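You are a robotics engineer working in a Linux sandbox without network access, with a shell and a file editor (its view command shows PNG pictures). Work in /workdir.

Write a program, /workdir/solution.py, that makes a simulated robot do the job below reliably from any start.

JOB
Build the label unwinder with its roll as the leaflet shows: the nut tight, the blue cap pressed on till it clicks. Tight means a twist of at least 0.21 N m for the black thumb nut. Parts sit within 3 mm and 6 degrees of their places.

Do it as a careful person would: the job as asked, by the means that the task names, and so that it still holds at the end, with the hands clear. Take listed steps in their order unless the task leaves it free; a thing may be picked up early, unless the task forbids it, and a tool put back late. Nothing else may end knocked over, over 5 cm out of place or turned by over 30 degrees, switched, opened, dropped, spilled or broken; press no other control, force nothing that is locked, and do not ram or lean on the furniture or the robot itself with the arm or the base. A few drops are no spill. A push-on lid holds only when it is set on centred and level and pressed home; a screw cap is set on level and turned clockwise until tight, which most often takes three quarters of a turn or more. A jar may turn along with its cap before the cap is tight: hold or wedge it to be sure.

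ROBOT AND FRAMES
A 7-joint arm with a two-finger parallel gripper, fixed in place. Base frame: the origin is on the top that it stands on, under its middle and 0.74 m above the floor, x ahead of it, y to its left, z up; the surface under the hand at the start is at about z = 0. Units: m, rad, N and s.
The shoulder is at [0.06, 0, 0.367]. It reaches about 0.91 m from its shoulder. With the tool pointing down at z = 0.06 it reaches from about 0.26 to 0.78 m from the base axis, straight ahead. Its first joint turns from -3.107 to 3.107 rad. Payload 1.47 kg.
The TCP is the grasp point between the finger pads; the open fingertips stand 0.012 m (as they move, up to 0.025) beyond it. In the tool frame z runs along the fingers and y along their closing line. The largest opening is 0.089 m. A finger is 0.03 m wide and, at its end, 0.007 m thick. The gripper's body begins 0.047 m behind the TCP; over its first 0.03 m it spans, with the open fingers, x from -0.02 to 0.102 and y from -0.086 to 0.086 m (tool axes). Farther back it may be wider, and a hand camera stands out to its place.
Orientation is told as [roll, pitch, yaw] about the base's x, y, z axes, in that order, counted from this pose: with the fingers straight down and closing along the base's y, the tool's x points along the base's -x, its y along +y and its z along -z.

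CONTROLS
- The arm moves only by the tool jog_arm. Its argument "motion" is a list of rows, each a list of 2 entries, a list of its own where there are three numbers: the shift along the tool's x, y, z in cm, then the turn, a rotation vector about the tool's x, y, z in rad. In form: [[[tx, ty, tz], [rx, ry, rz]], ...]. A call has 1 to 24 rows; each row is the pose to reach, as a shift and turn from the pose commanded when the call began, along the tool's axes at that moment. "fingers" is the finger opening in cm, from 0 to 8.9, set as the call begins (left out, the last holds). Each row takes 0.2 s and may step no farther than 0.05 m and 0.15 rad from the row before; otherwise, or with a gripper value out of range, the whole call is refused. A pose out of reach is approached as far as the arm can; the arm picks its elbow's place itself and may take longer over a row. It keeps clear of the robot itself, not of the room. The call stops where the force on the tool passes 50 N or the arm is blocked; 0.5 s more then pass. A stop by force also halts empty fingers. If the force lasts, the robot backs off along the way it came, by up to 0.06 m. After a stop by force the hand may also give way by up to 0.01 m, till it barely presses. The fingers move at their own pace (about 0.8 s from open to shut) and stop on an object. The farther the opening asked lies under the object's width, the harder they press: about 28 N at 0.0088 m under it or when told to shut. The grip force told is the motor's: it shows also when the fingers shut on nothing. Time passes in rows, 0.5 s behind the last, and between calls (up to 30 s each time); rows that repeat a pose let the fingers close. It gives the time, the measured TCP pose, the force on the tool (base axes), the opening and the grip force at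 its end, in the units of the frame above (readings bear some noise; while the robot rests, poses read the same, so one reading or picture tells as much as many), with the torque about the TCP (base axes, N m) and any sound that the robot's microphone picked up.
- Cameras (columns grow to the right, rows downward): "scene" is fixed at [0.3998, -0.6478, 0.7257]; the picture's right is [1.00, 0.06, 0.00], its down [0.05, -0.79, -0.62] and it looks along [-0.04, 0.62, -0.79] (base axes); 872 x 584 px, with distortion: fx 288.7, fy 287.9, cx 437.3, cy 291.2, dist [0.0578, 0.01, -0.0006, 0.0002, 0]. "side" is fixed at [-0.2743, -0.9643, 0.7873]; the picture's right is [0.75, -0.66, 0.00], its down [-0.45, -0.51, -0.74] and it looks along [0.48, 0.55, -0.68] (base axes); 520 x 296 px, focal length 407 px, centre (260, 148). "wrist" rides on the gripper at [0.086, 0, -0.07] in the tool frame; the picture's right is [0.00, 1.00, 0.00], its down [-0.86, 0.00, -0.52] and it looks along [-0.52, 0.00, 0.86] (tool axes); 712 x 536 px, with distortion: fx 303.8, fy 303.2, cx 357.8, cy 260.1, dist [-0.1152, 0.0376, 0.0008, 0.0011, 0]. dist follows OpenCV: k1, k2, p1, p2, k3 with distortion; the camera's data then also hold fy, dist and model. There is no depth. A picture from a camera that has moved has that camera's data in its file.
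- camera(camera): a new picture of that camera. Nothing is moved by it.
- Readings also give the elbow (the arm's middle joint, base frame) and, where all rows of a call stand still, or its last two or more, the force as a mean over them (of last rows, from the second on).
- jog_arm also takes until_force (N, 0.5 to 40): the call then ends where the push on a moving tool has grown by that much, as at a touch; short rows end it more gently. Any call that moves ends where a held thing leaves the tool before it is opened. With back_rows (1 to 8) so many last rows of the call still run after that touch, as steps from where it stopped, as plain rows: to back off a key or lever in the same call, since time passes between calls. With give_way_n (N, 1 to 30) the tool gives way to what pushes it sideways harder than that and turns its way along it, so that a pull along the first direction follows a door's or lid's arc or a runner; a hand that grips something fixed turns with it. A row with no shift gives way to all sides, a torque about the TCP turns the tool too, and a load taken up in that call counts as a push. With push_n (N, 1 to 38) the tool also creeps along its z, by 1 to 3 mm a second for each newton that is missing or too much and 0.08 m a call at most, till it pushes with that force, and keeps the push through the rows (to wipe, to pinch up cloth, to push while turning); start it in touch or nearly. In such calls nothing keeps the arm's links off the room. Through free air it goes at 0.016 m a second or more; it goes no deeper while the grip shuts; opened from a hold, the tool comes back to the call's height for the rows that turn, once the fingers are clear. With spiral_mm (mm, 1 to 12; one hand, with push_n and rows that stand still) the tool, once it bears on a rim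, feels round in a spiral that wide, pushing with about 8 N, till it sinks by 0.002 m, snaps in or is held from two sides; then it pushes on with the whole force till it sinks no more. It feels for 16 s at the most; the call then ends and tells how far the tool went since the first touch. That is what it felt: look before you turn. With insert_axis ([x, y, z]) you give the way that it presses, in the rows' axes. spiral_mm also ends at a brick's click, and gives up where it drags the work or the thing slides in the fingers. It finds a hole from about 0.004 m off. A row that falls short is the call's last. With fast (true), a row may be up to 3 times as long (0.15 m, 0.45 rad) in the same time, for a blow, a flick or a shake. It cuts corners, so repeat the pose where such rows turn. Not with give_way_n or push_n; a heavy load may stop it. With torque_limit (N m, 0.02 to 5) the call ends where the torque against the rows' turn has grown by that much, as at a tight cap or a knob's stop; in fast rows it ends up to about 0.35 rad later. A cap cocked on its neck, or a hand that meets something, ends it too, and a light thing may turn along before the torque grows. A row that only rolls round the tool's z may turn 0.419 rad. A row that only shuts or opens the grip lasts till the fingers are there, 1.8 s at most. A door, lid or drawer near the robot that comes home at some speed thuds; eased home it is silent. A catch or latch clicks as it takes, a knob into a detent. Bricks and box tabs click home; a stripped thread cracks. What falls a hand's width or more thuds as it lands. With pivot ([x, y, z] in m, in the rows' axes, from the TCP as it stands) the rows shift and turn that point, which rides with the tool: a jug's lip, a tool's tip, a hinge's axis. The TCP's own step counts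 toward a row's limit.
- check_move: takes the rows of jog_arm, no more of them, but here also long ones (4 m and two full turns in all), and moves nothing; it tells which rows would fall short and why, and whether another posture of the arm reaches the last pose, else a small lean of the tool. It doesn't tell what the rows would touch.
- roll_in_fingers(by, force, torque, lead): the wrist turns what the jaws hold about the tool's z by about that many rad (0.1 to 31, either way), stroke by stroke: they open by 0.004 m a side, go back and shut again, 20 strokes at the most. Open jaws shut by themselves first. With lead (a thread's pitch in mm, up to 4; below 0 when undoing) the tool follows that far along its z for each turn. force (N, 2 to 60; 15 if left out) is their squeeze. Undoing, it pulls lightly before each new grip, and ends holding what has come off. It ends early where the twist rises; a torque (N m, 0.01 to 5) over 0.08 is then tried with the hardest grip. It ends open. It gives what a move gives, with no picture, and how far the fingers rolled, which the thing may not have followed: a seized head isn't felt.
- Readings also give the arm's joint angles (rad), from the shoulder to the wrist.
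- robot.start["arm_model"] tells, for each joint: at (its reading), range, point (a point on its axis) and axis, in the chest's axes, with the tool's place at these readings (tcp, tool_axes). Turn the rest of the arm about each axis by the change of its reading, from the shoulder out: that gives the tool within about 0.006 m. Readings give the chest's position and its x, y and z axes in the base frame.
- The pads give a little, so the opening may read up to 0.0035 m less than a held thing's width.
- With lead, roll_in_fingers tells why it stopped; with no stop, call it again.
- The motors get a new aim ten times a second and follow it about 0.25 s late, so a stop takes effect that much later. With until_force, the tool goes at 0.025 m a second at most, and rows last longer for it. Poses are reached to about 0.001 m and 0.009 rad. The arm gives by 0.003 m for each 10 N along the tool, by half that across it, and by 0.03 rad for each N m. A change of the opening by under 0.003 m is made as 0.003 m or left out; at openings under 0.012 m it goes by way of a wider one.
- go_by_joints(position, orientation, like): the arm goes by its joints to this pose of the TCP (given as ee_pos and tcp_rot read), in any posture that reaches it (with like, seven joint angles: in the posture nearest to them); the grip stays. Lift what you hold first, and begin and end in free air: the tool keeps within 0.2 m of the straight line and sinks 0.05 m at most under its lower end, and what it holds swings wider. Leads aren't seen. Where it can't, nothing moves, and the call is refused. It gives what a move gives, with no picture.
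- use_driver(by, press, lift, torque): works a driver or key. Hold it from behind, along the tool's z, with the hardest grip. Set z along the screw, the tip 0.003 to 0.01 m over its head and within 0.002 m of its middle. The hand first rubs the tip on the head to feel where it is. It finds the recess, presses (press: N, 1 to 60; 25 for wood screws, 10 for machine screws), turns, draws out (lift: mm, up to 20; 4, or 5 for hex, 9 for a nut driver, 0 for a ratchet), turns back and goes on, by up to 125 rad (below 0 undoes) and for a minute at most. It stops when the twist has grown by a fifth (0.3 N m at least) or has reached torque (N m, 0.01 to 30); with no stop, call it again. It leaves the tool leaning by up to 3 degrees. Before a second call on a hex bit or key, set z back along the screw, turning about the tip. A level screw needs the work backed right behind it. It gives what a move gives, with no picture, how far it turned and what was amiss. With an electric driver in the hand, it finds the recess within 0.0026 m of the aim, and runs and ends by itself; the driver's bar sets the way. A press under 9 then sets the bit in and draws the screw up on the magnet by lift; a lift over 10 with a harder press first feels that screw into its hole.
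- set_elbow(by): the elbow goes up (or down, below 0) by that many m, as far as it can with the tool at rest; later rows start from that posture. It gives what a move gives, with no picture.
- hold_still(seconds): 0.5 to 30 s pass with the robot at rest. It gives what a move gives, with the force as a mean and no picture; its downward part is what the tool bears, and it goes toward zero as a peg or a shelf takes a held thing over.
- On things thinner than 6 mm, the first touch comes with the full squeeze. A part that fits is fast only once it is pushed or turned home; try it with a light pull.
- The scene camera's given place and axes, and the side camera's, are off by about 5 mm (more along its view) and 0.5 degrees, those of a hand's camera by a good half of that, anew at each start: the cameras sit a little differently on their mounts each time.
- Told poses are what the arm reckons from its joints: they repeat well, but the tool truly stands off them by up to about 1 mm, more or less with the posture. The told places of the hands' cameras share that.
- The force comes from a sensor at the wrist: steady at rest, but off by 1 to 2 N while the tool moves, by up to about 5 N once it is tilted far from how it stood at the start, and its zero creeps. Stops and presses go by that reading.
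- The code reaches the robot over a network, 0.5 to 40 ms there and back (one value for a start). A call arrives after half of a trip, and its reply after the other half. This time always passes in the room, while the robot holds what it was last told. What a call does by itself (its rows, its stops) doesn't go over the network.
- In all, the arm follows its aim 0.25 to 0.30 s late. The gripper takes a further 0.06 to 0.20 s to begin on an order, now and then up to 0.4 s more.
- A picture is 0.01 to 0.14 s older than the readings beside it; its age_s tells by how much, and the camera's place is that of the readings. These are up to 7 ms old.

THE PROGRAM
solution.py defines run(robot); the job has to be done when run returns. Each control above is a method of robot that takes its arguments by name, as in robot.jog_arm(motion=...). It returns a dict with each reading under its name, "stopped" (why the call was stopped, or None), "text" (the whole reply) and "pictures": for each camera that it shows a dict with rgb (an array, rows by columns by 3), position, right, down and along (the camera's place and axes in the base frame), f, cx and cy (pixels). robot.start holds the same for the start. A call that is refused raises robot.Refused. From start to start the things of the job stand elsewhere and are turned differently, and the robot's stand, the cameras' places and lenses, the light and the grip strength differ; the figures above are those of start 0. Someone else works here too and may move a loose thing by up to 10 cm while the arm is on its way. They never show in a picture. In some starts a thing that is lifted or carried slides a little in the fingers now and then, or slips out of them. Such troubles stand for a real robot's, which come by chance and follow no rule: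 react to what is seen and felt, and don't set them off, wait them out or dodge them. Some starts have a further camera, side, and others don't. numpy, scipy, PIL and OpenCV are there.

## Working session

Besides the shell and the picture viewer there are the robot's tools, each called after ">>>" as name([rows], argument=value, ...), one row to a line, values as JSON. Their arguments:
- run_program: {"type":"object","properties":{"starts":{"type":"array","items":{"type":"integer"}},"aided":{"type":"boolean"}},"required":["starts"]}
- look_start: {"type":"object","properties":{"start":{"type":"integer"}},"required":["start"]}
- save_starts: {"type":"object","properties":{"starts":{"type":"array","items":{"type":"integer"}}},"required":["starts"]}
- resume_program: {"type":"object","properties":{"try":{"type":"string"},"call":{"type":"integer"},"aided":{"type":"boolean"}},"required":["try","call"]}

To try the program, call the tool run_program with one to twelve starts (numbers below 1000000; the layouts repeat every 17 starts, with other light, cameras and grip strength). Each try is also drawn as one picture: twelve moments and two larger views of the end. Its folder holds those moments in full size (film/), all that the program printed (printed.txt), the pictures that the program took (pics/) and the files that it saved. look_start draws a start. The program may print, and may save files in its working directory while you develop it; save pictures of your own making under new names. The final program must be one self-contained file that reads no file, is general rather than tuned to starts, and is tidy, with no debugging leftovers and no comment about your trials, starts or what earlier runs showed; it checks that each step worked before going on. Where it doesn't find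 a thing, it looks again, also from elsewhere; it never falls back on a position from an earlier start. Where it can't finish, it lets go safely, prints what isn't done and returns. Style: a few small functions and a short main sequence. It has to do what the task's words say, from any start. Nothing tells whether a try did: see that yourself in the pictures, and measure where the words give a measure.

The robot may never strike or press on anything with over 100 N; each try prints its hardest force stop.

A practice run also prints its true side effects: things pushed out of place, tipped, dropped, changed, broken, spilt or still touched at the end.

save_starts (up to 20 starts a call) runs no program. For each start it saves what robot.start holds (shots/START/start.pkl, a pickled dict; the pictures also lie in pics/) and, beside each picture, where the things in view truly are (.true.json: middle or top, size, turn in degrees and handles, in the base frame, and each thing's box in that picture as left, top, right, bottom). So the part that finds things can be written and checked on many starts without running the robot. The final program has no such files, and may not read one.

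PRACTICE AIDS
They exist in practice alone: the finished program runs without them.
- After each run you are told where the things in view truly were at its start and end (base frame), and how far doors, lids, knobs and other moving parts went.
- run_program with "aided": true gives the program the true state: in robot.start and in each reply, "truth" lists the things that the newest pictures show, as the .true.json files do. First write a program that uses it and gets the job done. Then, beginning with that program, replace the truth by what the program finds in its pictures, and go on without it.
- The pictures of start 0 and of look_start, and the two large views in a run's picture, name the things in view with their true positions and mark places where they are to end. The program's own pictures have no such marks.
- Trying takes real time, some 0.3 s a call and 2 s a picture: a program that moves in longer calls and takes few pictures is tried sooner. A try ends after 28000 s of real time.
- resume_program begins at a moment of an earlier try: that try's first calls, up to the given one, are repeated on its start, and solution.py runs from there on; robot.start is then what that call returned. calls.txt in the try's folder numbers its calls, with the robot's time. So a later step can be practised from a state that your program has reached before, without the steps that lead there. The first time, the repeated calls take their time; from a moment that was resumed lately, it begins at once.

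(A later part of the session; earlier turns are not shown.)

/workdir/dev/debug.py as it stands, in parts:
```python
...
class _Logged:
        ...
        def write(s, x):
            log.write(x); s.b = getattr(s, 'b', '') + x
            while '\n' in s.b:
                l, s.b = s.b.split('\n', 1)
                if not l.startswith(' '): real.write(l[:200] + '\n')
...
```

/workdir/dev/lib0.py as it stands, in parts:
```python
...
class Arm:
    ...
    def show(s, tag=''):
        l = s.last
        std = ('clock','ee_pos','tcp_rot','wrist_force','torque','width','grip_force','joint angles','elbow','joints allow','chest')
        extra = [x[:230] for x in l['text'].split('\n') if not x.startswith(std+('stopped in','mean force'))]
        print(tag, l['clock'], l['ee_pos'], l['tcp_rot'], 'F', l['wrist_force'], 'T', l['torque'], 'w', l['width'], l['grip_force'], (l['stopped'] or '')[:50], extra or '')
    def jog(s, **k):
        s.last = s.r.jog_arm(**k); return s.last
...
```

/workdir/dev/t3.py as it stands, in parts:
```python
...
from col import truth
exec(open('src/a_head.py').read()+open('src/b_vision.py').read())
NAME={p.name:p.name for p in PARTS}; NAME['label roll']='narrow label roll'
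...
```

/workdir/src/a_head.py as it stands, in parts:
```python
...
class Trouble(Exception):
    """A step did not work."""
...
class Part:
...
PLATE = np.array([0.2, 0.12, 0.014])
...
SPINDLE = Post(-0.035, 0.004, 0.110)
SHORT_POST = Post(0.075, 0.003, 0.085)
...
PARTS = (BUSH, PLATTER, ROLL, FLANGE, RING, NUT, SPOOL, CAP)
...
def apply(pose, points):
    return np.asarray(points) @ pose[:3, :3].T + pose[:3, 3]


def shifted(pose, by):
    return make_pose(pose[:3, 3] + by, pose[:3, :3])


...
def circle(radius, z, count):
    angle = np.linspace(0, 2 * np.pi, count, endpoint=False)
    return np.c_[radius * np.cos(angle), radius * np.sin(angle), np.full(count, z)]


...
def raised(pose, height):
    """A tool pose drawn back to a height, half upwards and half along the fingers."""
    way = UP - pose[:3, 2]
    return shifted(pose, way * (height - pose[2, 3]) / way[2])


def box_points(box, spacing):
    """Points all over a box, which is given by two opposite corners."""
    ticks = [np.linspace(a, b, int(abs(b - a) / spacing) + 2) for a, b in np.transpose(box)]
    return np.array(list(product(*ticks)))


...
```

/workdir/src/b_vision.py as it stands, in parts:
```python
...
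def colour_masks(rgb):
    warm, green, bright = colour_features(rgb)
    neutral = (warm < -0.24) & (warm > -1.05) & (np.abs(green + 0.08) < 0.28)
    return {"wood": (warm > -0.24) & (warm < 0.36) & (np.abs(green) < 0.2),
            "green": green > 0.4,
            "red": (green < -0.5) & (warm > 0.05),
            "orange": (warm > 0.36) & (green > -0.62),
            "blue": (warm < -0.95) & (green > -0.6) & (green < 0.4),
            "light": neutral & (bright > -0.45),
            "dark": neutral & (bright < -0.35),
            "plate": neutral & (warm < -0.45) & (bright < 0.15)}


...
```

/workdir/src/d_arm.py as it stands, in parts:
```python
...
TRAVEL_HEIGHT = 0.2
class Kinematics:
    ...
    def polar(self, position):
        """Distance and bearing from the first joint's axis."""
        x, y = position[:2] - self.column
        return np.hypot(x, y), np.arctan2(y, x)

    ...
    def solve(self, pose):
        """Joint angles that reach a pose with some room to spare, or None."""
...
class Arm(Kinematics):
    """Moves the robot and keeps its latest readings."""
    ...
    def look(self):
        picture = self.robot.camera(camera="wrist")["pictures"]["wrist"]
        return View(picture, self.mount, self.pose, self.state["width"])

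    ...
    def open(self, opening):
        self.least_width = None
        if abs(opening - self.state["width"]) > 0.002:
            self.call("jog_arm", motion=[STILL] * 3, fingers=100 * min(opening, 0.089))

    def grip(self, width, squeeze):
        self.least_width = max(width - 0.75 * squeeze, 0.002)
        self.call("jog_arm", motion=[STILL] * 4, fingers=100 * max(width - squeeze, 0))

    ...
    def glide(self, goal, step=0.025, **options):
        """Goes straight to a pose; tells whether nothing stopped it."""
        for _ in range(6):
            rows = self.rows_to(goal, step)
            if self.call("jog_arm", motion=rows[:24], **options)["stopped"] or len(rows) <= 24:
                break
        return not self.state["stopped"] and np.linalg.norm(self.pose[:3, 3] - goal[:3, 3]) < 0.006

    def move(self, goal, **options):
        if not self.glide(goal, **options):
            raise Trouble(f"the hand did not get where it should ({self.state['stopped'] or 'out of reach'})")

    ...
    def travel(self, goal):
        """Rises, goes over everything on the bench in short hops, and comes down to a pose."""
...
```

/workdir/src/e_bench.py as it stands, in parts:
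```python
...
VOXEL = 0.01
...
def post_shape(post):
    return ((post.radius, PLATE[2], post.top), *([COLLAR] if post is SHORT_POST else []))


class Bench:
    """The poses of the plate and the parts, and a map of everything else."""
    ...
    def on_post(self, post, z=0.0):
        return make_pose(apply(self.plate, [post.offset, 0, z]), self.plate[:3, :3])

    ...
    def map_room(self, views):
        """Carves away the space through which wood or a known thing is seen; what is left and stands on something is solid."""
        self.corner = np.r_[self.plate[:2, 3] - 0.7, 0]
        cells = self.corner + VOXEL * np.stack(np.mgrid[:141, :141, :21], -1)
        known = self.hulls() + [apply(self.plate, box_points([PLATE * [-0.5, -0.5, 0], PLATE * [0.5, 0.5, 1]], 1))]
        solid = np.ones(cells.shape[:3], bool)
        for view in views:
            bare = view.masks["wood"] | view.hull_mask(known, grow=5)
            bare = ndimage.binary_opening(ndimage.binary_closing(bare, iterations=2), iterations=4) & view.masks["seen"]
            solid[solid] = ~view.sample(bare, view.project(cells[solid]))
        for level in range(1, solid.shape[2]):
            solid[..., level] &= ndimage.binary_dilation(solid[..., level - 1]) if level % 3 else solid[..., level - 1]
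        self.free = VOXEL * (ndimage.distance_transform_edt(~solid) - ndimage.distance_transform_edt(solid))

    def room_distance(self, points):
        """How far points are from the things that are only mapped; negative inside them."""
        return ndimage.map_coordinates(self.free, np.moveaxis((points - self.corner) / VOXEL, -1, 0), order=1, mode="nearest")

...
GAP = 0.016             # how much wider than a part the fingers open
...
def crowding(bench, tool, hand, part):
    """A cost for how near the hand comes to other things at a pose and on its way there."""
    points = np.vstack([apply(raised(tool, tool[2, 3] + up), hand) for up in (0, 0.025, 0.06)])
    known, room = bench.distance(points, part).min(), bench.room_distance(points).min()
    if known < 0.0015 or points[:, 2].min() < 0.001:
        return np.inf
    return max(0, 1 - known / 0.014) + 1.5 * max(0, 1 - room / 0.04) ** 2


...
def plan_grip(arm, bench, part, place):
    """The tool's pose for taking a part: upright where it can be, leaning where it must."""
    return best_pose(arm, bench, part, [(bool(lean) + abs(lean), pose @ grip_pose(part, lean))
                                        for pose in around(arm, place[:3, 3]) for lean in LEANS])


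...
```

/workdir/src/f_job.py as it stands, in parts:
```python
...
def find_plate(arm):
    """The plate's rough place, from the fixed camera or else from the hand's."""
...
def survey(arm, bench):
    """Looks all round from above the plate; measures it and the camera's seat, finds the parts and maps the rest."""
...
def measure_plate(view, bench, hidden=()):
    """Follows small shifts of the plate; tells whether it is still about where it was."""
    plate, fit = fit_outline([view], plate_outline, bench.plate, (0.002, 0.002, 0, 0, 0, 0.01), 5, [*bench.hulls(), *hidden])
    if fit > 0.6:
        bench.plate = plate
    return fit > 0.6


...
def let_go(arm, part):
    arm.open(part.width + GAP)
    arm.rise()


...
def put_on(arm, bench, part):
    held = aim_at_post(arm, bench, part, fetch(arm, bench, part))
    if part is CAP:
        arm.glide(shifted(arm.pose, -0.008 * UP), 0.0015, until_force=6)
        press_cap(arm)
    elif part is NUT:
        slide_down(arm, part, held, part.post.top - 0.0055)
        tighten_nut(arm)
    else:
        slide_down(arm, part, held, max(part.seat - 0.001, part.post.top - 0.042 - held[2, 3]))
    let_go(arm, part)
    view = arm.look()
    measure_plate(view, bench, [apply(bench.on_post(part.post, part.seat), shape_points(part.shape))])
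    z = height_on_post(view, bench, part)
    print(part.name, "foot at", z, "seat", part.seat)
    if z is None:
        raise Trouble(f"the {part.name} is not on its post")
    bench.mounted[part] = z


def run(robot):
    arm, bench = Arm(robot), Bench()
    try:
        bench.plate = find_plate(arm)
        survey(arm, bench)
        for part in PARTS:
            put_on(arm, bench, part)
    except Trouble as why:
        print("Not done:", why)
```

View /workdir/pics/a.png

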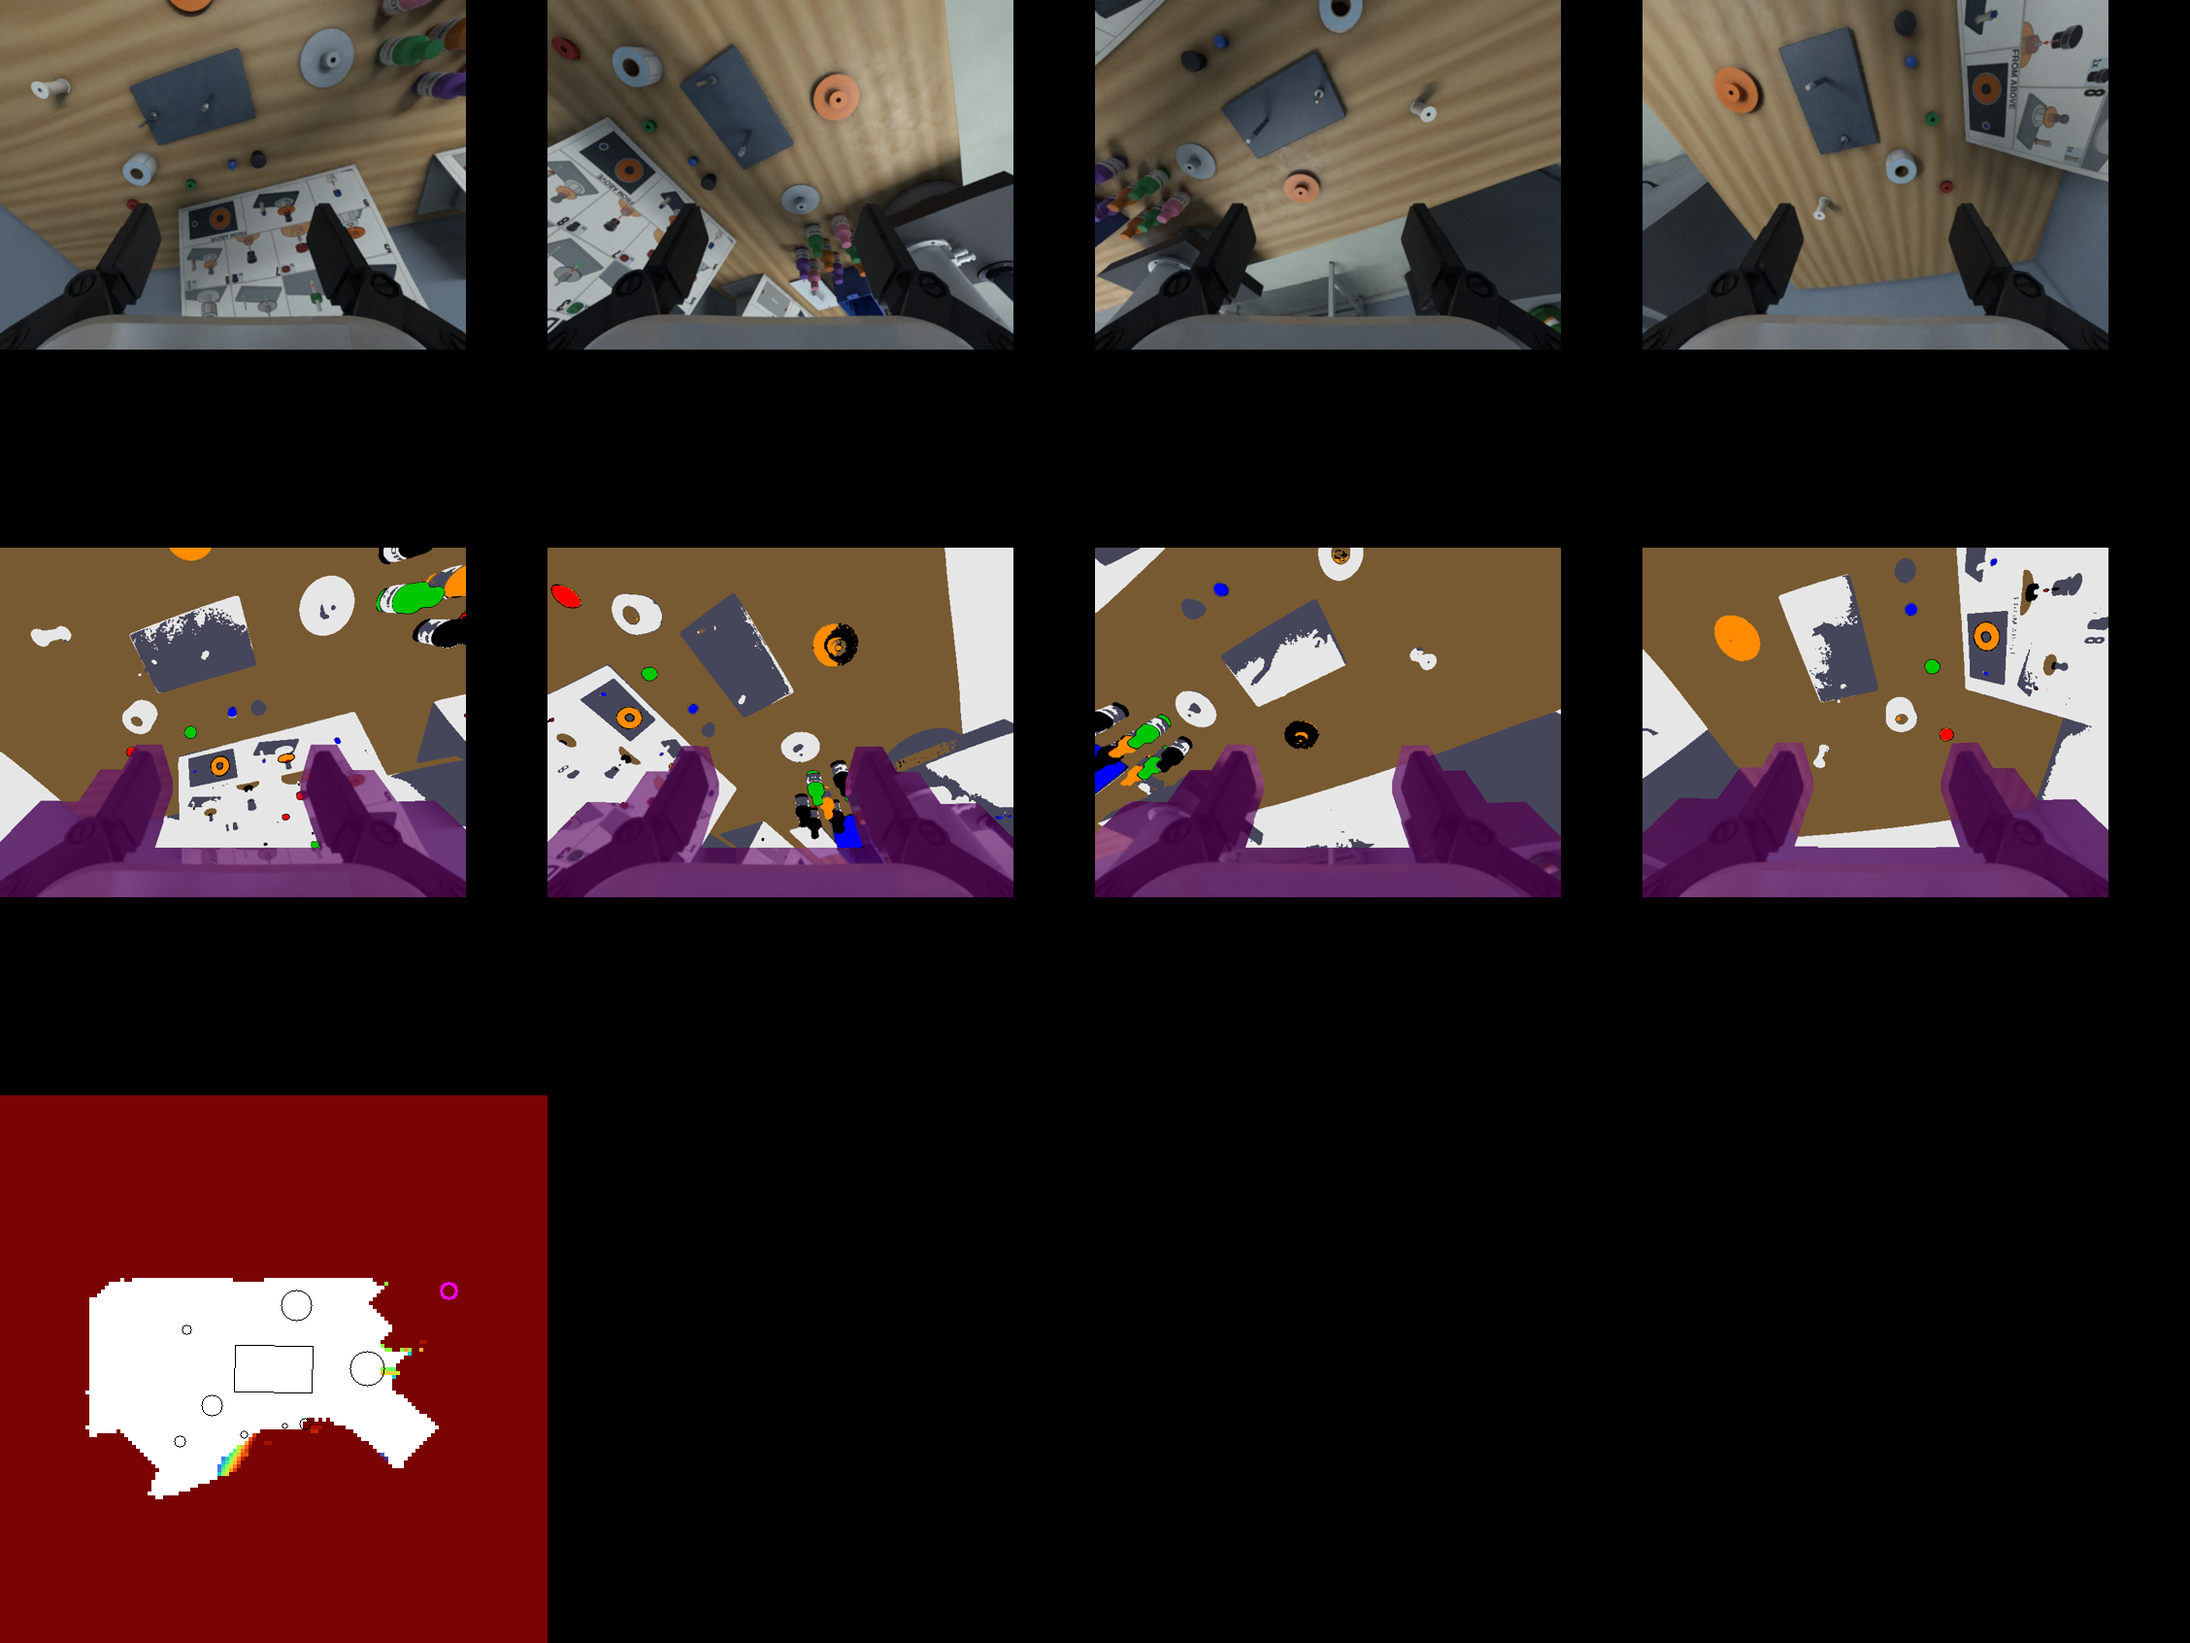

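```bash
cd /workdir; python3 - <<'E'
s=open('src/b_vision.py').read()
s=s.replace('"red": (green < -0.5) & (warm > 0.05),','"red": (green < -0.38) & (warm > -0.08),').replace('"orange": (warm > 0.36) & (green > -0.62),','"orange": ((warm > 0.36) | (warm > 0.1) & (green < -0.2)) & (green > -0.62),')
open('src/b_vision.py','w').write(s)
s=open('src/e_bench.py').read()
s=s.replace('''        for level in range(1, solid.shape[2]):
            solid[..., level] &= ndimage.binary_dilation(solid[..., level - 1]) if level % 3 else solid[..., level - 1]
''','''        depth = VOXEL * ndimage.distance_transform_edt(solid[..., 0])
        solid = np.logical_and.accumulate(solid, axis=2) & (cells[..., 2] < 0.07 + 2 * depth[..., None])
''').replace('''"""Carves away the space through which wood or a known thing is seen; what is left and stands on something is solid."""''','''"""Carves away the space through which wood or a known thing is seen.

        What is left counts as solid up to a bottle's height, and farther in as high as a leaning leaflet.
        """''')
s=s.replace("1.5 * max(0, 1 - room / 0.04) ** 2","0.5 * max(0, 1 - room / 0.03) ** 2").replace("max(0, 1 - known / 0.014)","max(0, 1 - known / 0.014) ** 2")
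s+='''

def strain(arm, plate):
    """How far a post stands outside the ring in which the upright hand works well."""
    return max(abs(arm.polar(apply(plate, [post.offset, 0, 0]))[0] - 0.47) - 0.23 for post in (SPINDLE, SHORT_POST))


def plan_drag(arm, bench, tool):
    """A short, clear shift that brings the base into easy reach."""
    rim = box_points([PLATE * [-0.5, -0.5, 0], PLATE * [0.5, 0.5, 0]], 0.02)

    def cost(shift):
        if strain(arm, shifted(bench.plate, shift)) > -0.035 or arm.solve(shifted(tool, shift)) is None:
            return np.inf
        swept = np.vstack([apply(shifted(bench.plate, share * shift), rim) for share in (0.5, 1)])
        room = min([bench.room_distance(swept).min()] + [np.linalg.norm(swept - pose[:3, 3], axis=1).min() - part.radius
                                                         for part, pose in bench.loose.items()])
        return np.linalg.norm(shift) + 3 * max(0, 0.05 - room)

    shift = min(np.vstack([circle(length, 0, 24) for length in np.arange(0.04, 0.25, 0.015)]), key=cost)
    if cost(shift) == np.inf:
        raise Trouble("the unwinder base cannot be brought into reach")
    return shift
'''
open('src/e_bench.py','w').write(s)
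s=open('src/f_job.py').read()
a=s.index('def run(robot)')
s=s[:a]+'''def drag_base(arm, bench):
    """Pulls the base into easy reach by one of its bare posts."""
    post = min((SPINDLE, SHORT_POST), key=lambda p: abs(arm.polar(bench.on_post(p)[:3, 3])[0] - 0.47))
    handle = Part("post", "", post_shape(post), 0, 2 * post.radius, max(0.026, post.top - 0.063), post, 0)
    tool = plan_grip(arm, bench, handle, bench.on_post(post))
    shift = plan_drag(arm, bench, tool)
    arm.travel(raised(tool, TRAVEL_HEIGHT))
    arm.open(handle.width + GAP)
    if measure_plate(arm.look(), bench):
        arm.move(raised(tool, post.top + 0.035))
        arm.move(tool, step=0.005, until_force=8)
        arm.grip(handle.width, handle.squeeze)
        arm.glide(shifted(arm.pose, shift), step=0.008)
        bench.plate = shifted(bench.plate, shift)
        let_go(arm, handle)
    survey(arm, bench)


def run(robot):
    arm, bench = Arm(robot), Bench()
    try:
        bench.plate = find_plate(arm)
        survey(arm, bench)
        if strain(arm, bench.plate) > 0:
            drag_base(arm, bench)
        for part in PARTS:
            for attempt in range(3):
                try:
                    put_on(arm, bench, part)
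                    break
                except Trouble as why:
                    print(f"{part.name}: {why} at {arm.state['ee_pos']} t={arm.state['clock']}")
                    if arm.least_width is not None or attempt == 2:
                        raise
                    arm.open(0.089)
    except Trouble as why:
        print("Not done:", why)
'''
s=s.replace('''    print(part.name, "foot at", z, "seat", part.seat)''','''    print(f" {part.name} foot at {z} seat {part.seat}")''')
open('src/f_job.py','w').write(s)
E
./mk
```

```text
1084 solution.py
```

>>> run_program(starts=[0,1,2,3])

```text
start 0: the program ran to its end; ended at 322 s after 230 calls; force stops 0; side effects: none; picture: runs/010_start0/film.png
truly, at the start (base frame, m): unwinder base middle [0.26, -0.45, 0.055], turned -90.0 degrees; green bush middle [0.429, -0.527, 0.006], turned -171.0 degrees; grey platter middle [0.256, -0.212, 0.014], turned 70.0 degrees; narrow label roll middle [0.354, -0.608, 0.02], turned -87.0 degrees; orange flange middle [0.094, -0.392, 0.013], turned -77.0 degrees; red brake ring middle [0.448, -0.693, 0.005], turned 156.0 degrees; guide spool middle [0.158, -0.675, 0.026], turned -83.0 degrees; black thumb nut middle [0.402, -0.366, 0.015], turned 85.0 degrees; blue end cap middle [0.404, -0.421, 0.009], turned 110.0 degrees
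truly, at the end (base frame, m): unwinder base middle [0.26, -0.45, 0.055], turned -90.0 degrees; green bush middle [0.261, -0.415, 0.02], turned -30.0 degrees; grey platter middle [0.261, -0.415, 0.04], turned 103.0 degrees; narrow label roll middle [0.261, -0.415, 0.05], turned -36.0 degrees; orange flange middle [0.261, -0.415, 0.075], turned -2.0 degrees; red brake ring middle [0.433, -0.654, 0.015], turned 123.0 degrees; guide spool middle [0.158, -0.675, 0.026], turned -83.0 degrees; black thumb nut middle [0.402, -0.366, 0.015], turned 85.0 degrees; blue end cap middle [0.404, -0.421, 0.009], turned 110.0 degrees; unwinder leaflet middle [0.582, -0.374, 0.133], turned -88.0 degrees
red brake ring: the fingers hold nothing at [0.4287, -0.6606, 0.1866] t=158.2
red brake ring: the red brake ring is not where it was seen at [0.4269, -0.6353, 0.1994] t=239.5
red brake ring: the red brake ring is not where it was seen at [0.4248, -0.6379, 0.1999] t=322.1
Not done: the red brake ring is not where it was seen

start 1: the program ran to its end; ended at 40 s after 23 calls; force stops 0; side effects: none; picture: runs/010_start1/film.png
truly, at the start (base frame, m): unwinder base middle [0.181, -0.744, 0.055], turned 123.0 degrees; green bush middle [0.403, -0.564, 0.006], turned -28.0 degrees; grey platter middle [0.204, -0.25, 0.014], turned 92.0 degrees; narrow label roll middle [0.294, -0.548, 0.02], turned -88.0 degrees; orange flange middle [0.382, -0.333, 0.013], turned -8.0 degrees; red brake ring middle [0.437, -0.45, 0.005], turned -74.0 degrees; guide spool middle [0.229, -0.456, 0.026], turned 12.0 degrees; black thumb nut middle [0.286, -0.436, 0.015], turned -51.0 degrees; blue end cap middle [0.179, -0.512, 0.009], turned 105.0 degrees; purple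 bottle middle [0.34, -0.09, 0.044], turned 85.0 degrees; green bottle middle [0.27, -0.16, 0.044], turned 35.0 degrees; orange bottle middle [0.27, -0.09, 0.044], turned 10.0 degrees; pink bottle middle [0.34, -0.02, 0.044], turned 60.0 degrees; pink bottle middle [0.2, -0.16, 0.044], turned -40.0 degrees; purple bottle middle [0.27, -0.02, 0.044], turned -15.0 degrees; green bottle middle [0.2, -0.09, 0.044], turned -65.0 degrees
truly, at the end (base frame, m): unwinder base middle [0.147, -0.686, 0.055], turned 126.0 degrees; green bush middle [0.403, -0.564, 0.006], turned -28.0 degrees; grey platter middle [0.204, -0.25, 0.014], turned 92.0 degrees; narrow label roll middle [0.294, -0.548, 0.02], turned -88.0 degrees; orange flange middle [0.382, -0.333, 0.013], turned -8.0 degrees; red brake ring middle [0.437, -0.45, 0.005], turned -74.0 degrees; guide spool middle [0.229, -0.456, 0.026], turned 12.0 degrees; black thumb nut middle [0.286, -0.436, 0.015], turned -51.0 degrees; blue end cap middle [0.179, -0.512, 0.009], turned 105.0 degrees; pink bottle middle [0.2, -0.16, 0.044], turned -40.0 degrees
Not done: the fingers hold nothing

start 2: the program ran to its end; ended at 471 s after 198 calls; force stops 0; side effects: none; picture: runs/010_start2/film.png
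truly, at the start (base frame, m): unwinder base middle [0.482, 0.081, 0.055], turned 35.0 degrees; green bush middle [0.583, 0.269, 0.006], turned 126.0 degrees; grey platter middle [0.682, 0.156, 0.014], turned -119.0 degrees; narrow label roll middle [0.328, -0.02, 0.02], turned 45.0 degrees; orange flange middle [0.547, -0.061, 0.013], turned 131.0 degrees; red brake ring middle [0.299, 0.221, 0.005], turned 10.0 degrees; guide spool middle [0.376, -0.093, 0.026], turned -97.0 degrees; black thumb nut middle [0.415, -0.179, 0.015], turned -167.0 degrees; blue end cap middle [0.353, 0.132, 0.009], turned 178.0 degrees; unwinder leaflet middle [0.701, -0.134, 0.133], turned -135.0 degrees
truly, at the end (base frame, m): unwinder base middle [0.482, 0.08, 0.055], turned 35.0 degrees; green bush middle [0.453, 0.061, 0.02], turned 67.0 degrees; grey platter middle [0.453, 0.06, 0.04], turned -176.0 degrees; narrow label roll middle [0.453, 0.06, 0.05], turned 5.0 degrees; orange flange middle [0.453, 0.061, 0.075], turned -26.0 degrees; red brake ring middle [0.453, 0.061, 0.093], turned -79.0 degrees; guide spool middle [0.543, 0.123, 0.048], turned -134.0 degrees; black thumb nut middle [0.453, 0.06, 0.112], turned -165.0 degrees; blue end cap middle [0.543, 0.124, 0.084], turned 100.0 degrees; green bottle middle [0.714, 0.332, 0.044], turned -10.0 degrees; unwinder leaflet middle [0.701, -0.134, 0.133], turned -135.0 degrees; pink bottle middle [0.665, 0.382, 0.044], turned -85.0 degrees; orange bottle middle [0.764, 0.382, 0.044], turned -35.0 degrees; purple bottle middle [0.813, 0.332, 0.044], turned 40.0 degrees; green bottle middle [0.714, 0.431, 0.044], turned -110.0 degrees; purple bottle middle [0.813, 0.431, 0.044], turned -60.0 degrees
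twist -0.14 stopped in row 3: the torque grew by the amount asked; the commanded pose is now the measured one

start 3: the program ran to its end; ended at 486 s after 227 calls; force stops 0; side effects: none; picture: runs/010_start3/film.png
truly, at the start (base frame, m): unwinder base middle [0.4, 0.14, 0.055], turned 180.0 degrees; green bush middle [0.58, 0.19, 0.006], turned 44.0 degrees; grey platter middle [0.588, 0.044, 0.014], turned 9.0 degrees; narrow label roll middle [0.163, 0.102, 0.02], turned -6.0 degrees; orange flange middle [0.433, 0.297, 0.013], turned 13.0 degrees; red brake ring middle [0.254, 0.096, 0.005], turned -88.0 degrees; guide spool middle [0.281, 0.303, 0.026], turned -11.0 degrees; black thumb nut middle [0.239, -0.031, 0.015], turned -66.0 degrees; blue end cap middle [0.326, 0.243, 0.009], turned -175.0 degrees
truly, at the end (base frame, m): unwinder base middle [0.4, 0.14, 0.055], turned 180.0 degrees; green bush middle [0.435, 0.141, 0.02], turned 109.0 degrees; grey platter middle [0.435, 0.141, 0.04], turned 94.0 degrees; narrow label roll middle [0.435, 0.141, 0.05], turned 73.0 degrees; orange flange middle [0.435, 0.141, 0.075], turned 63.0 degrees; red brake ring middle [0.435, 0.14, 0.093], turned 14.0 degrees; guide spool middle [0.325, 0.14, 0.048], turned 13.0 degrees; black thumb nut middle [0.435, 0.14, 0.112], turned -84.0 degrees; blue end cap middle [0.325, 0.14, 0.084], turned -168.0 degrees; unwinder leaflet middle [0.391, -0.197, 0.133], turned -180.0 degrees; green bottle middle [0.74, 0.13, 0.044], turned -55.0 degrees
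twist -0.08 stopped in row 3: the torque grew by the amount asked; the commanded pose is now the measured one
```

```bash
cd /workdir; ./lg 010_start1 15; echo; ./lg 010_start2 | grep -n -E "roll_|spiral|torque_limit|foot at|mount" | cut -c1-420; W=900 ./lg 010_start2 | grep -E "roll_" | tail -2
```

```text
 #15 go_by {} t=22.8 p=[0.1714,-0.6507,0.1998] r=[0.0,-0.002,-0.059] F=[0.3,0.4,-0.1] w=0.0889 g=0.0 
 #16 pic 7 wrist
 spot_plate 0.93 [ 179. -745.1 0. ] yaw 124.0 
 fit plate [ 179.8 -743.1 0. ] yaw 123.3 d=[0.8 2. 0. ] q=0.99 
 spot_part grey platter 0.84 [ 0.205 -0.244] 
 spot_part orange flange 0.95 [ 0.382 -0.334] 
 spot_part label roll 0.60 [ 0.295 -0.547] 
 spot_part black thumb nut 0.82 [ 0.286 -0.436] 
 spot_part red brake ring 0.82 [ 0.436 -0.451] 
 spot_part guide spool 0.63 [ 0.226 -0.454] 
 spot_part green bush 0.87 [ 0.403 -0.562] 
 spot_part blue end cap 0.72 [ 0.178 -0.511] 
 mount [-1.1112 -1.0844 -0.8802] [0.0503 0.0206 0.0117]
 #17 go_by {} t=28.2 p=[0.139,-0.6807,0.1998] r=[0.002,-0.001,1.686] F=[0.1,0.4,-0.1] w=0.0889 g=0.1 
 #18 {m: 3,fingers: 2.1999} t=30.0 p=[0.139,-0.6807,0.1997] r=[0.002,-0.001,1.684] F=[0.1,0.5,0.0] w=0.0216 g=0.0 
 #19 pic 8 wrist
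 fit plate [ 179.5 -743.2 0. ] yaw 123.3 d=[-0.4 -0.1 0. ] q=1.00 
 #20 {m: 4} t=31.5 p=[0.1389,-0.6801,0.1205] r=[0.002,-0.001,1.686] F=[0.3,0.1,-0.3] w=0.0216 g=0.0 
 #21 {m: 14,until_force: 8} t=34.9 p=[0.1387,-0.681,0.051] r=[0.002,-0.001,1.684] F=[0.0,0.3,0.0] w=0.0216 g=0.1 
 #22 {m: 4,fingers: 0} t=36.7 p=[0.1392,-0.6809,0.0508] r=[-0.009,-0.002,1.686] F=[2.5,0.6,0.1] w=0.006 g=27.9 
 #23 {m: 17} t=40.1 p=[0.0841,-0.5877,0.0507] r=[-0.007,0.003,1.688] F=[0.2,0.3,-0.1] w=0.0 g=22.6 stopped in row 15: the held thing left the tool; the commanded pose is now the measured on 
Not done: the fingers hold nothing

26: mount [-1.2687 -0.7834 -3.2986] [0.2347 0.4541 0.2873]
54: #34 {m: 3,push_n: 8,spiral_mm: 5} t=68.5 p=[0.4513,0.0605,0.0627] r=[0.002,-0.002,2.416] F=[-5.5,8.0,5.3] w=0.0231 g=22.8 [the tool went since the first touch: [-0.0001,-0.0009,0.0]]
60: green bush foot at 0.0142 seat 0.014
88: #57 {m: 3,push_n: 8,spiral_mm: 5} t=104.7 p=[0.4498,0.0625,0.0639] r=[0.004,0.012,2.394] F=[-0.2,0.1,1.0] w=0.0244 g=27.5 stopped in row 3: it sank and bears again,or is held from two sides; the commanded pose i [the to
94: grey platter foot at 0.0262 seat 0.026
124: label roll foot at 0.0289 seat 0.029
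151: #98 {m: 3,push_n: 8,spiral_mm: 5} t=172.3 p=[0.4523,0.06,0.1009] r=[0.015,-0.002,2.389] F=[0.5,-0.7,1.5] w=0.0297 g=23.9 stopped in row 3: it sank and bears again,or is held from two sides; the commanded pose i [the too
157: orange flange foot at 0.0619 seat 0.061
185: #121 {m: 3,push_n: 8,spiral_mm: 5} t=201.6 p=[0.4505,0.0616,0.1266] r=[0.002,0.003,2.395] F=[1.2,0.5,1.0] w=0.0299 g=20.4 stopped in row 3: it sank and bears again,or is held from two sides; the commanded pose i [the to
187: #123 {m: 3,push_n: 8,spiral_mm: 5} t=210.4 p=[0.4497,0.0615,0.1211] r=[-0.011,0.017,2.391] F=[0.8,-0.1,0.0] w=0.0297 g=20.4 stopped in row 3: it sank and bears again,or is held from two sides; the commanded pose i [the 
195: red brake ring foot at 0.0870 seat 0.087
224: #149 roll_ {by: 12,force: 15,torque: 0.3,lead: 1.25} t=290.1 p=[0.4522,0.0597,0.1416] r=[-0.01,-0.021,2.96] F=[0.5,-0.1,0.6] w=0.0451 g=0.0 [fingers rolled: 12.008,strokes: 6]
225: #150 roll_ {by: 12,force: 15,torque: 0.3,lead: 1.25} t=342.5 p=[0.4517,0.0594,0.1381] r=[-0.019,-0.012,-2.754] F=[0.3,-0.1,0.4] w=0.0451 g=0.1 [fingers rolled: 12.008,strokes: 6]
226: #151 roll_ {by: 12,force: 15,torque: 0.3,lead: 1.25} t=385.6 p=[0.4521,0.0598,0.1354] r=[0.021,0.007,0.948] F=[0.2,-0.4,0.4] w=0.0451 g=0.0 [fingers rolled: 12.008,strokes: 5]
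227: #152 roll_ {by: 12,force: 15,torque: 0.3,lead: 1.25} t=409.4 p=[0.4523,0.0596,0.1349] r=[-0.007,-0.021,3.009] F=[0.1,-0.2,0.3] w=0.0451 g=0.0 the twist at the wrist rose to the torque asked for [fingers rolled: 1.868,st
229: #154 {m: 20,torque_limit: 0.27} t=412.2 p=[0.4524,0.0596,0.1349] r=[-0.007,-0.021,2.999] F=[0.3,-0.1,0.4] Tz=-0.1 w=0.0304 g=22.6 stopped in row 3: the torque grew by the amount asked; the commanded pose is now the meas
230:twist -0.14 stopped in row 3: the torque grew by the amount asked; the commanded pose is now the measured one
236: black thumb nut foot at 0.0974 seat 0.0972
267: guide spool foot at 0.0226 seat 0.022
293: #195 {m: 3,push_n: 25,spiral_mm: 4} t=467.9 p=[0.5411,0.1242,0.0991] r=[0.002,0.011,2.182] F=[-0.1,1.2,1.3] w=0.0176 g=22.3 stopped in row 3: it sank and bears again,or is held from two sides; the commanded pose i [the 
299: blue end cap foot at 0.0744 seat 0.0755
 #151 roll_ {by: 12,force: 15,torque: 0.3,lead: 1.25} t=385.6 p=[0.4521,0.0598,0.1354] r=[0.021,0.007,0.948] F=[0.2,-0.4,0.4] w=0.0451 g=0.0 [fingers rolled: 12.008,strokes: 5]
 #152 roll_ {by: 12,force: 15,torque: 0.3,lead: 1.25} t=409.4 p=[0.4523,0.0596,0.1349] r=[-0.007,-0.021,3.009] F=[0.1,-0.2,0.3] w=0.0451 g=0.0 the twist at the wrist rose to the torque asked for [fingers rolled: 1.868,strokes: 3,stopped: the twist at the wrist rose to the torque asked for]
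```

View /workdir/runs/010_start3/film.png

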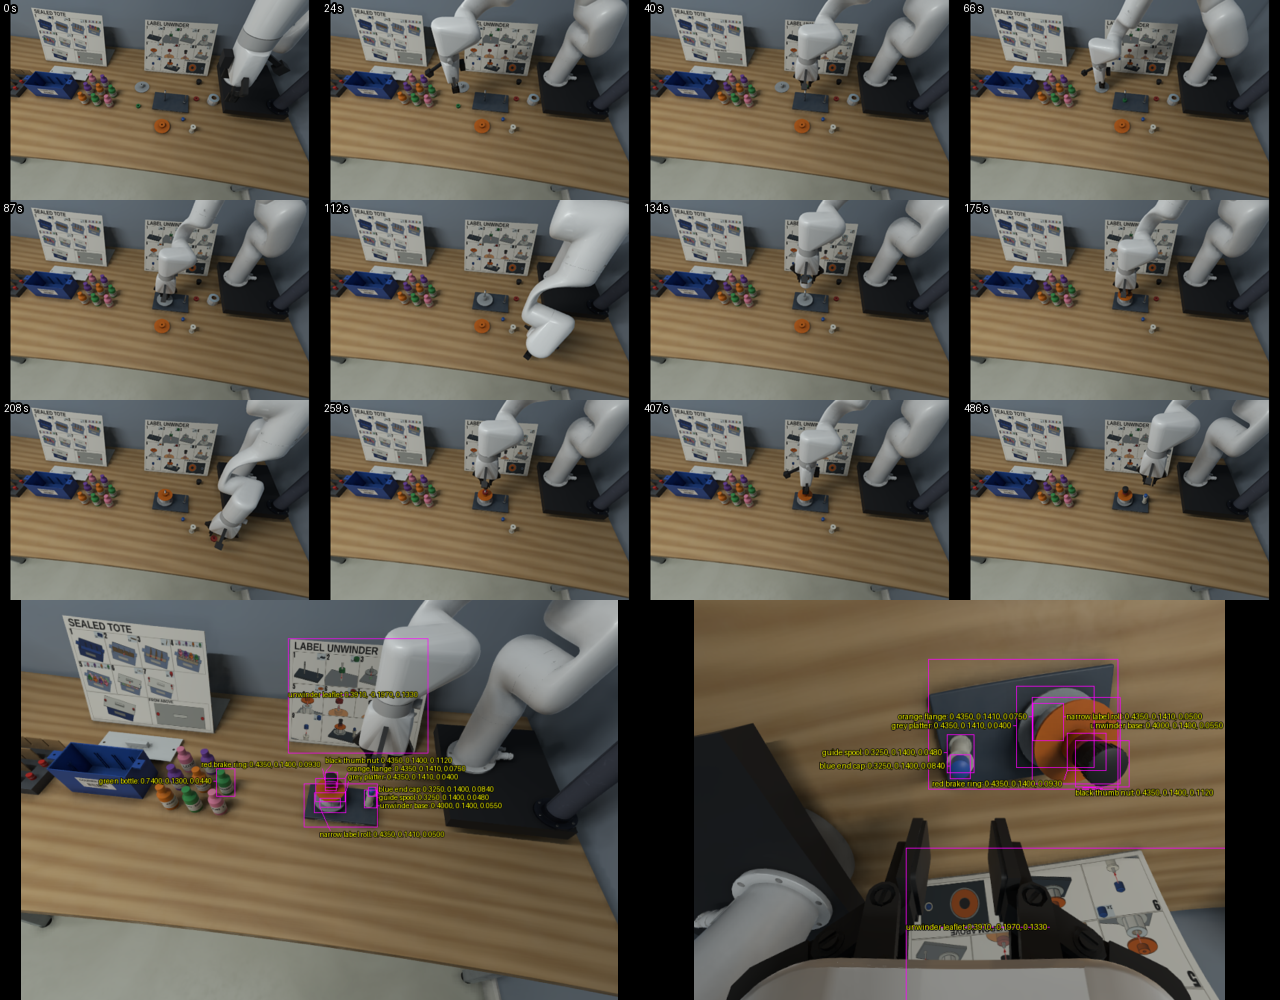

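```bash
cd /workdir; cp solution.py /tmp/sol_keep.py; cat dev/lib0.py > solution.py; cat >> solution.py <<'E'
def run(robot):
    a=Arm(robot); a.grip(2.0,4); a.show('grip')
    for k in range(45):
        a.jog(motion=[[[0,0,0],[0,0,0.008 if k<12 else 0.03]],[[0,0,0],[0,0,0.008 if k<12 else 0.03]]])
        l=a.last; print(k,l['tcp_rot'][2],l['torque'][2],l['ee_pos'][2],[x for x in l['text'].split('\n') if 'heard' in x])
E
for r in 010_start0 010_start3; do echo $r; ./lg $r | grep -E "tilt|spiral|foot at|left the" | cut -c1-170 | awk '!/tilt/ || (c++%3==0)'; done
```

```text
010_start0
 fit green bush [ 258.5 -417.1 135.8] tilt 0.4 yaw 167.3 d=[-1.8 -1.3 0.2] q=0.95 
 green bush foot at 0.0132 seat 0.014
 fit grey platter [ 260.3 -417.1 135.7] tilt 0.3 yaw 167.3 d=[-0.3 -1.1 0.7] q=0.90 
 #54 {m: 3,push_n: 8,spiral_mm: 5} t=82.4 p=[0.261,-0.4153,0.0641] r=[0.0,0.012,2.918] F=[-0.1,0.7,0.3] w=0.0245 g=27.3 stopped in row 3: it sank and bears again,or is he
 grey platter foot at 0.0263 seat 0.026
 fit label roll [ 258.6 -417.2 134.8] tilt 0.3 yaw 167.6 d=[-1.2 -1. -0.1] q=0.88 
 label roll foot at 0.0280 seat 0.029
 fit orange flange [ 258.3 -417.7 129.4] tilt 0.2 yaw 167.1 d=[-1.7 -1. -4.7] q=1.00 
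 orange flange foot at 0.0619 seat 0.061
 #113 {m: 7} t=158.2 p=[0.4287,-0.6606,0.1866] r=[0.005,0.501,2.087] F=[0.2,0.0,-0.3] w=0.0217 g=0.1 stopped in row 7: the held thing left the tool; the commanded pose is
010_start3
 fit green bush [430.6 140.9 134.5] tilt 1.0 yaw -90.4 d=[-2.2 1.8 -0.2] q=0.98 
 #34 {m: 3,push_n: 8,spiral_mm: 5} t=53.8 p=[0.435,0.1362,0.0629] r=[-0.002,0.022,-1.58] F=[-0.5,-0.6,0.7] w=0.0236 g=24.5 stopped in row 3: it sank and bears again,or is
 green bush foot at 0.0136 seat 0.014
 fit grey platter [431.5 141.4 135.7] tilt 0.3 yaw -90.7 d=[-2.1 2.1 0.4] q=0.98 
 #55 {m: 3,push_n: 8,spiral_mm: 5} t=87.2 p=[0.4351,0.1352,0.0639] r=[0.007,-0.005,-1.585] F=[-0.4,-0.2,0.7] w=0.0244 g=26.8 stopped in row 3: it sank and bears again,or 
 grey platter foot at 0.0250 seat 0.026
 fit label roll [431. 139.7 134.6] tilt 0.1 yaw -90.9 d=[-1.7 0.3 -0.2] q=0.89 
 label roll foot at 0.0285 seat 0.029
 fit orange flange [430.6 140.8 134.5] tilt 0.1 yaw -90.8 d=[-1.8 1.6 0. ] q=1.00 
 #115 {m: 3,push_n: 8,spiral_mm: 5} t=175.0 p=[0.435,0.1368,0.1009] r=[-0.007,0.007,-1.583] F=[-0.4,-0.3,0.5] w=0.03 g=24.7 stopped in row 3: it sank and bears again,or i
 orange flange foot at 0.0613 seat 0.061
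 fit red brake ring [429.3 138.1 136. ] tilt 0.6 yaw -90.3 d=[-2.1 -1.9 1. ] q=0.88 
 #149 {m: 3,push_n: 8,spiral_mm: 5} t=229.8 p=[0.4349,0.1381,0.1121] r=[0.0,0.023,-1.581] F=[0.1,-0.9,1.5] w=0.0288 g=17.7 stopped in row 3: it sank and bears again,or is
 red brake ring foot at 0.0876 seat 0.087
 fit black thumb nut [431.6 143.7 137. ] tilt 0.2 yaw -90.7 d=[-1.9 3.4 4.2] q=0.78 
 black thumb nut foot at 0.0980 seat 0.0972
 fit guide spool [320.3 141.6 110. ] tilt 0.4 yaw -100.3 d=[-1.9 1.2 3. ] q=0.94 
 guide spool foot at 0.0227 seat 0.022
 fit blue end cap [321.5 140.3 109.9] tilt 0.1 yaw -100.2 d=[-2.3 0.6 3.2] q=0.97 
 #224 {m: 3,push_n: 25,spiral_mm: 4} t=482.9 p=[0.3245,0.1382,0.1] r=[-0.005,0.009,-1.753] F=[0.2,-0.7,-0.8] w=0.0175 g=26.2 stopped in row 3: it sank and bears again,or 
 blue end cap foot at 0.0748 seat 0.0755
```

>>> resume_program(try="010_start2", call=152)

```text
start 2: the program ran to its end; ended at 454 s after 46 calls; force stops 0; side effects: unwinder nut is still touched; picture: runs/011_start2/film.png
truly, at the start (base frame, m): unwinder base middle [0.482, 0.081, 0.055], turned 35.0 degrees; green bush middle [0.583, 0.269, 0.006], turned 126.0 degrees; grey platter middle [0.682, 0.156, 0.014], turned -119.0 degrees; narrow label roll middle [0.328, -0.02, 0.02], turned 45.0 degrees; orange flange middle [0.547, -0.061, 0.013], turned 131.0 degrees; red brake ring middle [0.299, 0.221, 0.005], turned 10.0 degrees; guide spool middle [0.376, -0.093, 0.026], turned -97.0 degrees; black thumb nut middle [0.415, -0.179, 0.015], turned -167.0 degrees; blue end cap middle [0.353, 0.132, 0.009], turned 178.0 degrees; unwinder leaflet middle [0.701, -0.134, 0.133], turned -135.0 degrees
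truly, at the end (base frame, m): unwinder base middle [0.481, 0.08, 0.055], turned 35.0 degrees; green bush middle [0.453, 0.061, 0.02], turned 66.0 degrees; grey platter middle [0.453, 0.06, 0.04], turned -177.0 degrees; narrow label roll middle [0.453, 0.06, 0.05], turned 5.0 degrees; orange flange middle [0.453, 0.061, 0.075], turned -27.0 degrees; red brake ring middle [0.453, 0.061, 0.093], turned -79.0 degrees; guide spool middle [0.376, -0.093, 0.026], turned -97.0 degrees; black thumb nut middle [0.453, 0.06, 0.112], turned -178.0 degrees; blue end cap middle [0.353, 0.132, 0.009], turned 178.0 degrees; unwinder leaflet middle [0.701, -0.134, 0.133], turned -135.0 degrees; green bottle middle [0.714, 0.332, 0.044], turned -10.0 degrees; pink bottle middle [0.665, 0.382, 0.044], turned -85.0 degrees
grip 411.2 [0.4522, 0.0596, 0.1349] [-0.007, -0.021, 3.011] F [0.1, -0.1, 0.4] T [0.2, 0.0, 0.07] w 0.0304 25.1  
0 3.007 0.13 0.1349 []
1 3.004 0.21 0.1349 []
2 2.992 0.2 0.1349 []
3 2.983 0.23 0.1349 []
4 2.978 0.27 0.1349 []
5 2.967 0.29 0.1349 []
6 2.957 0.18 0.1349 []
7 2.953 0.14 0.1349 []
8 2.945 0.24 0.1349 []
9 2.934 0.28 0.1349 []
10 2.931 0.09 0.1349 []
11 2.922 0.32 0.1349 []
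12 2.894 0.23 0.1349 []
13 2.864 0.22 0.1349 []
14 2.833 0.33 0.1349 []
15 2.806 0.41 0.1349 []
16 2.773 0.44 0.1349 []
17 2.747 0.43 0.1349 []
18 2.712 0.42 0.1349 []
19 2.688 0.31 0.1349 []
20 2.653 0.37 0.1349 []
21 2.623 0.25 0.1349 []
22 2.595 0.3 0.1348 []
23 2.562 0.31 0.1348 []
24 2.532 0.17 0.1348 []
25 2.499 0.3 0.1348 []
26 2.472 0.24 0.1348 []
27 2.445 0.35 0.1348 []
28 2.417 0.33 0.1348 []
29 2.386 0.34 0.1348 []
30 2.352 0.37 0.1348 []
31 2.325 0.31 0.1348 []
32 2.292 0.39 0.1348 []
33 2.265 0.31 0.1348 []
34 2.229 0.35 0.1348 []
35 2.201 0.28 0.1348 []
36 2.169 0.28 0.1348 []
37 2.14 0.26 0.1348 []
38 2.11 0.26 0.1348 []
39 2.086 0.35 0.1348 []
40 2.054 0.39 0.1348 []
41 2.027 0.42 0.1348 []
42 1.993 0.41 0.1348 []
43 1.962 0.31 0.1348 []
44 1.932 0.34 0.1348 []
```

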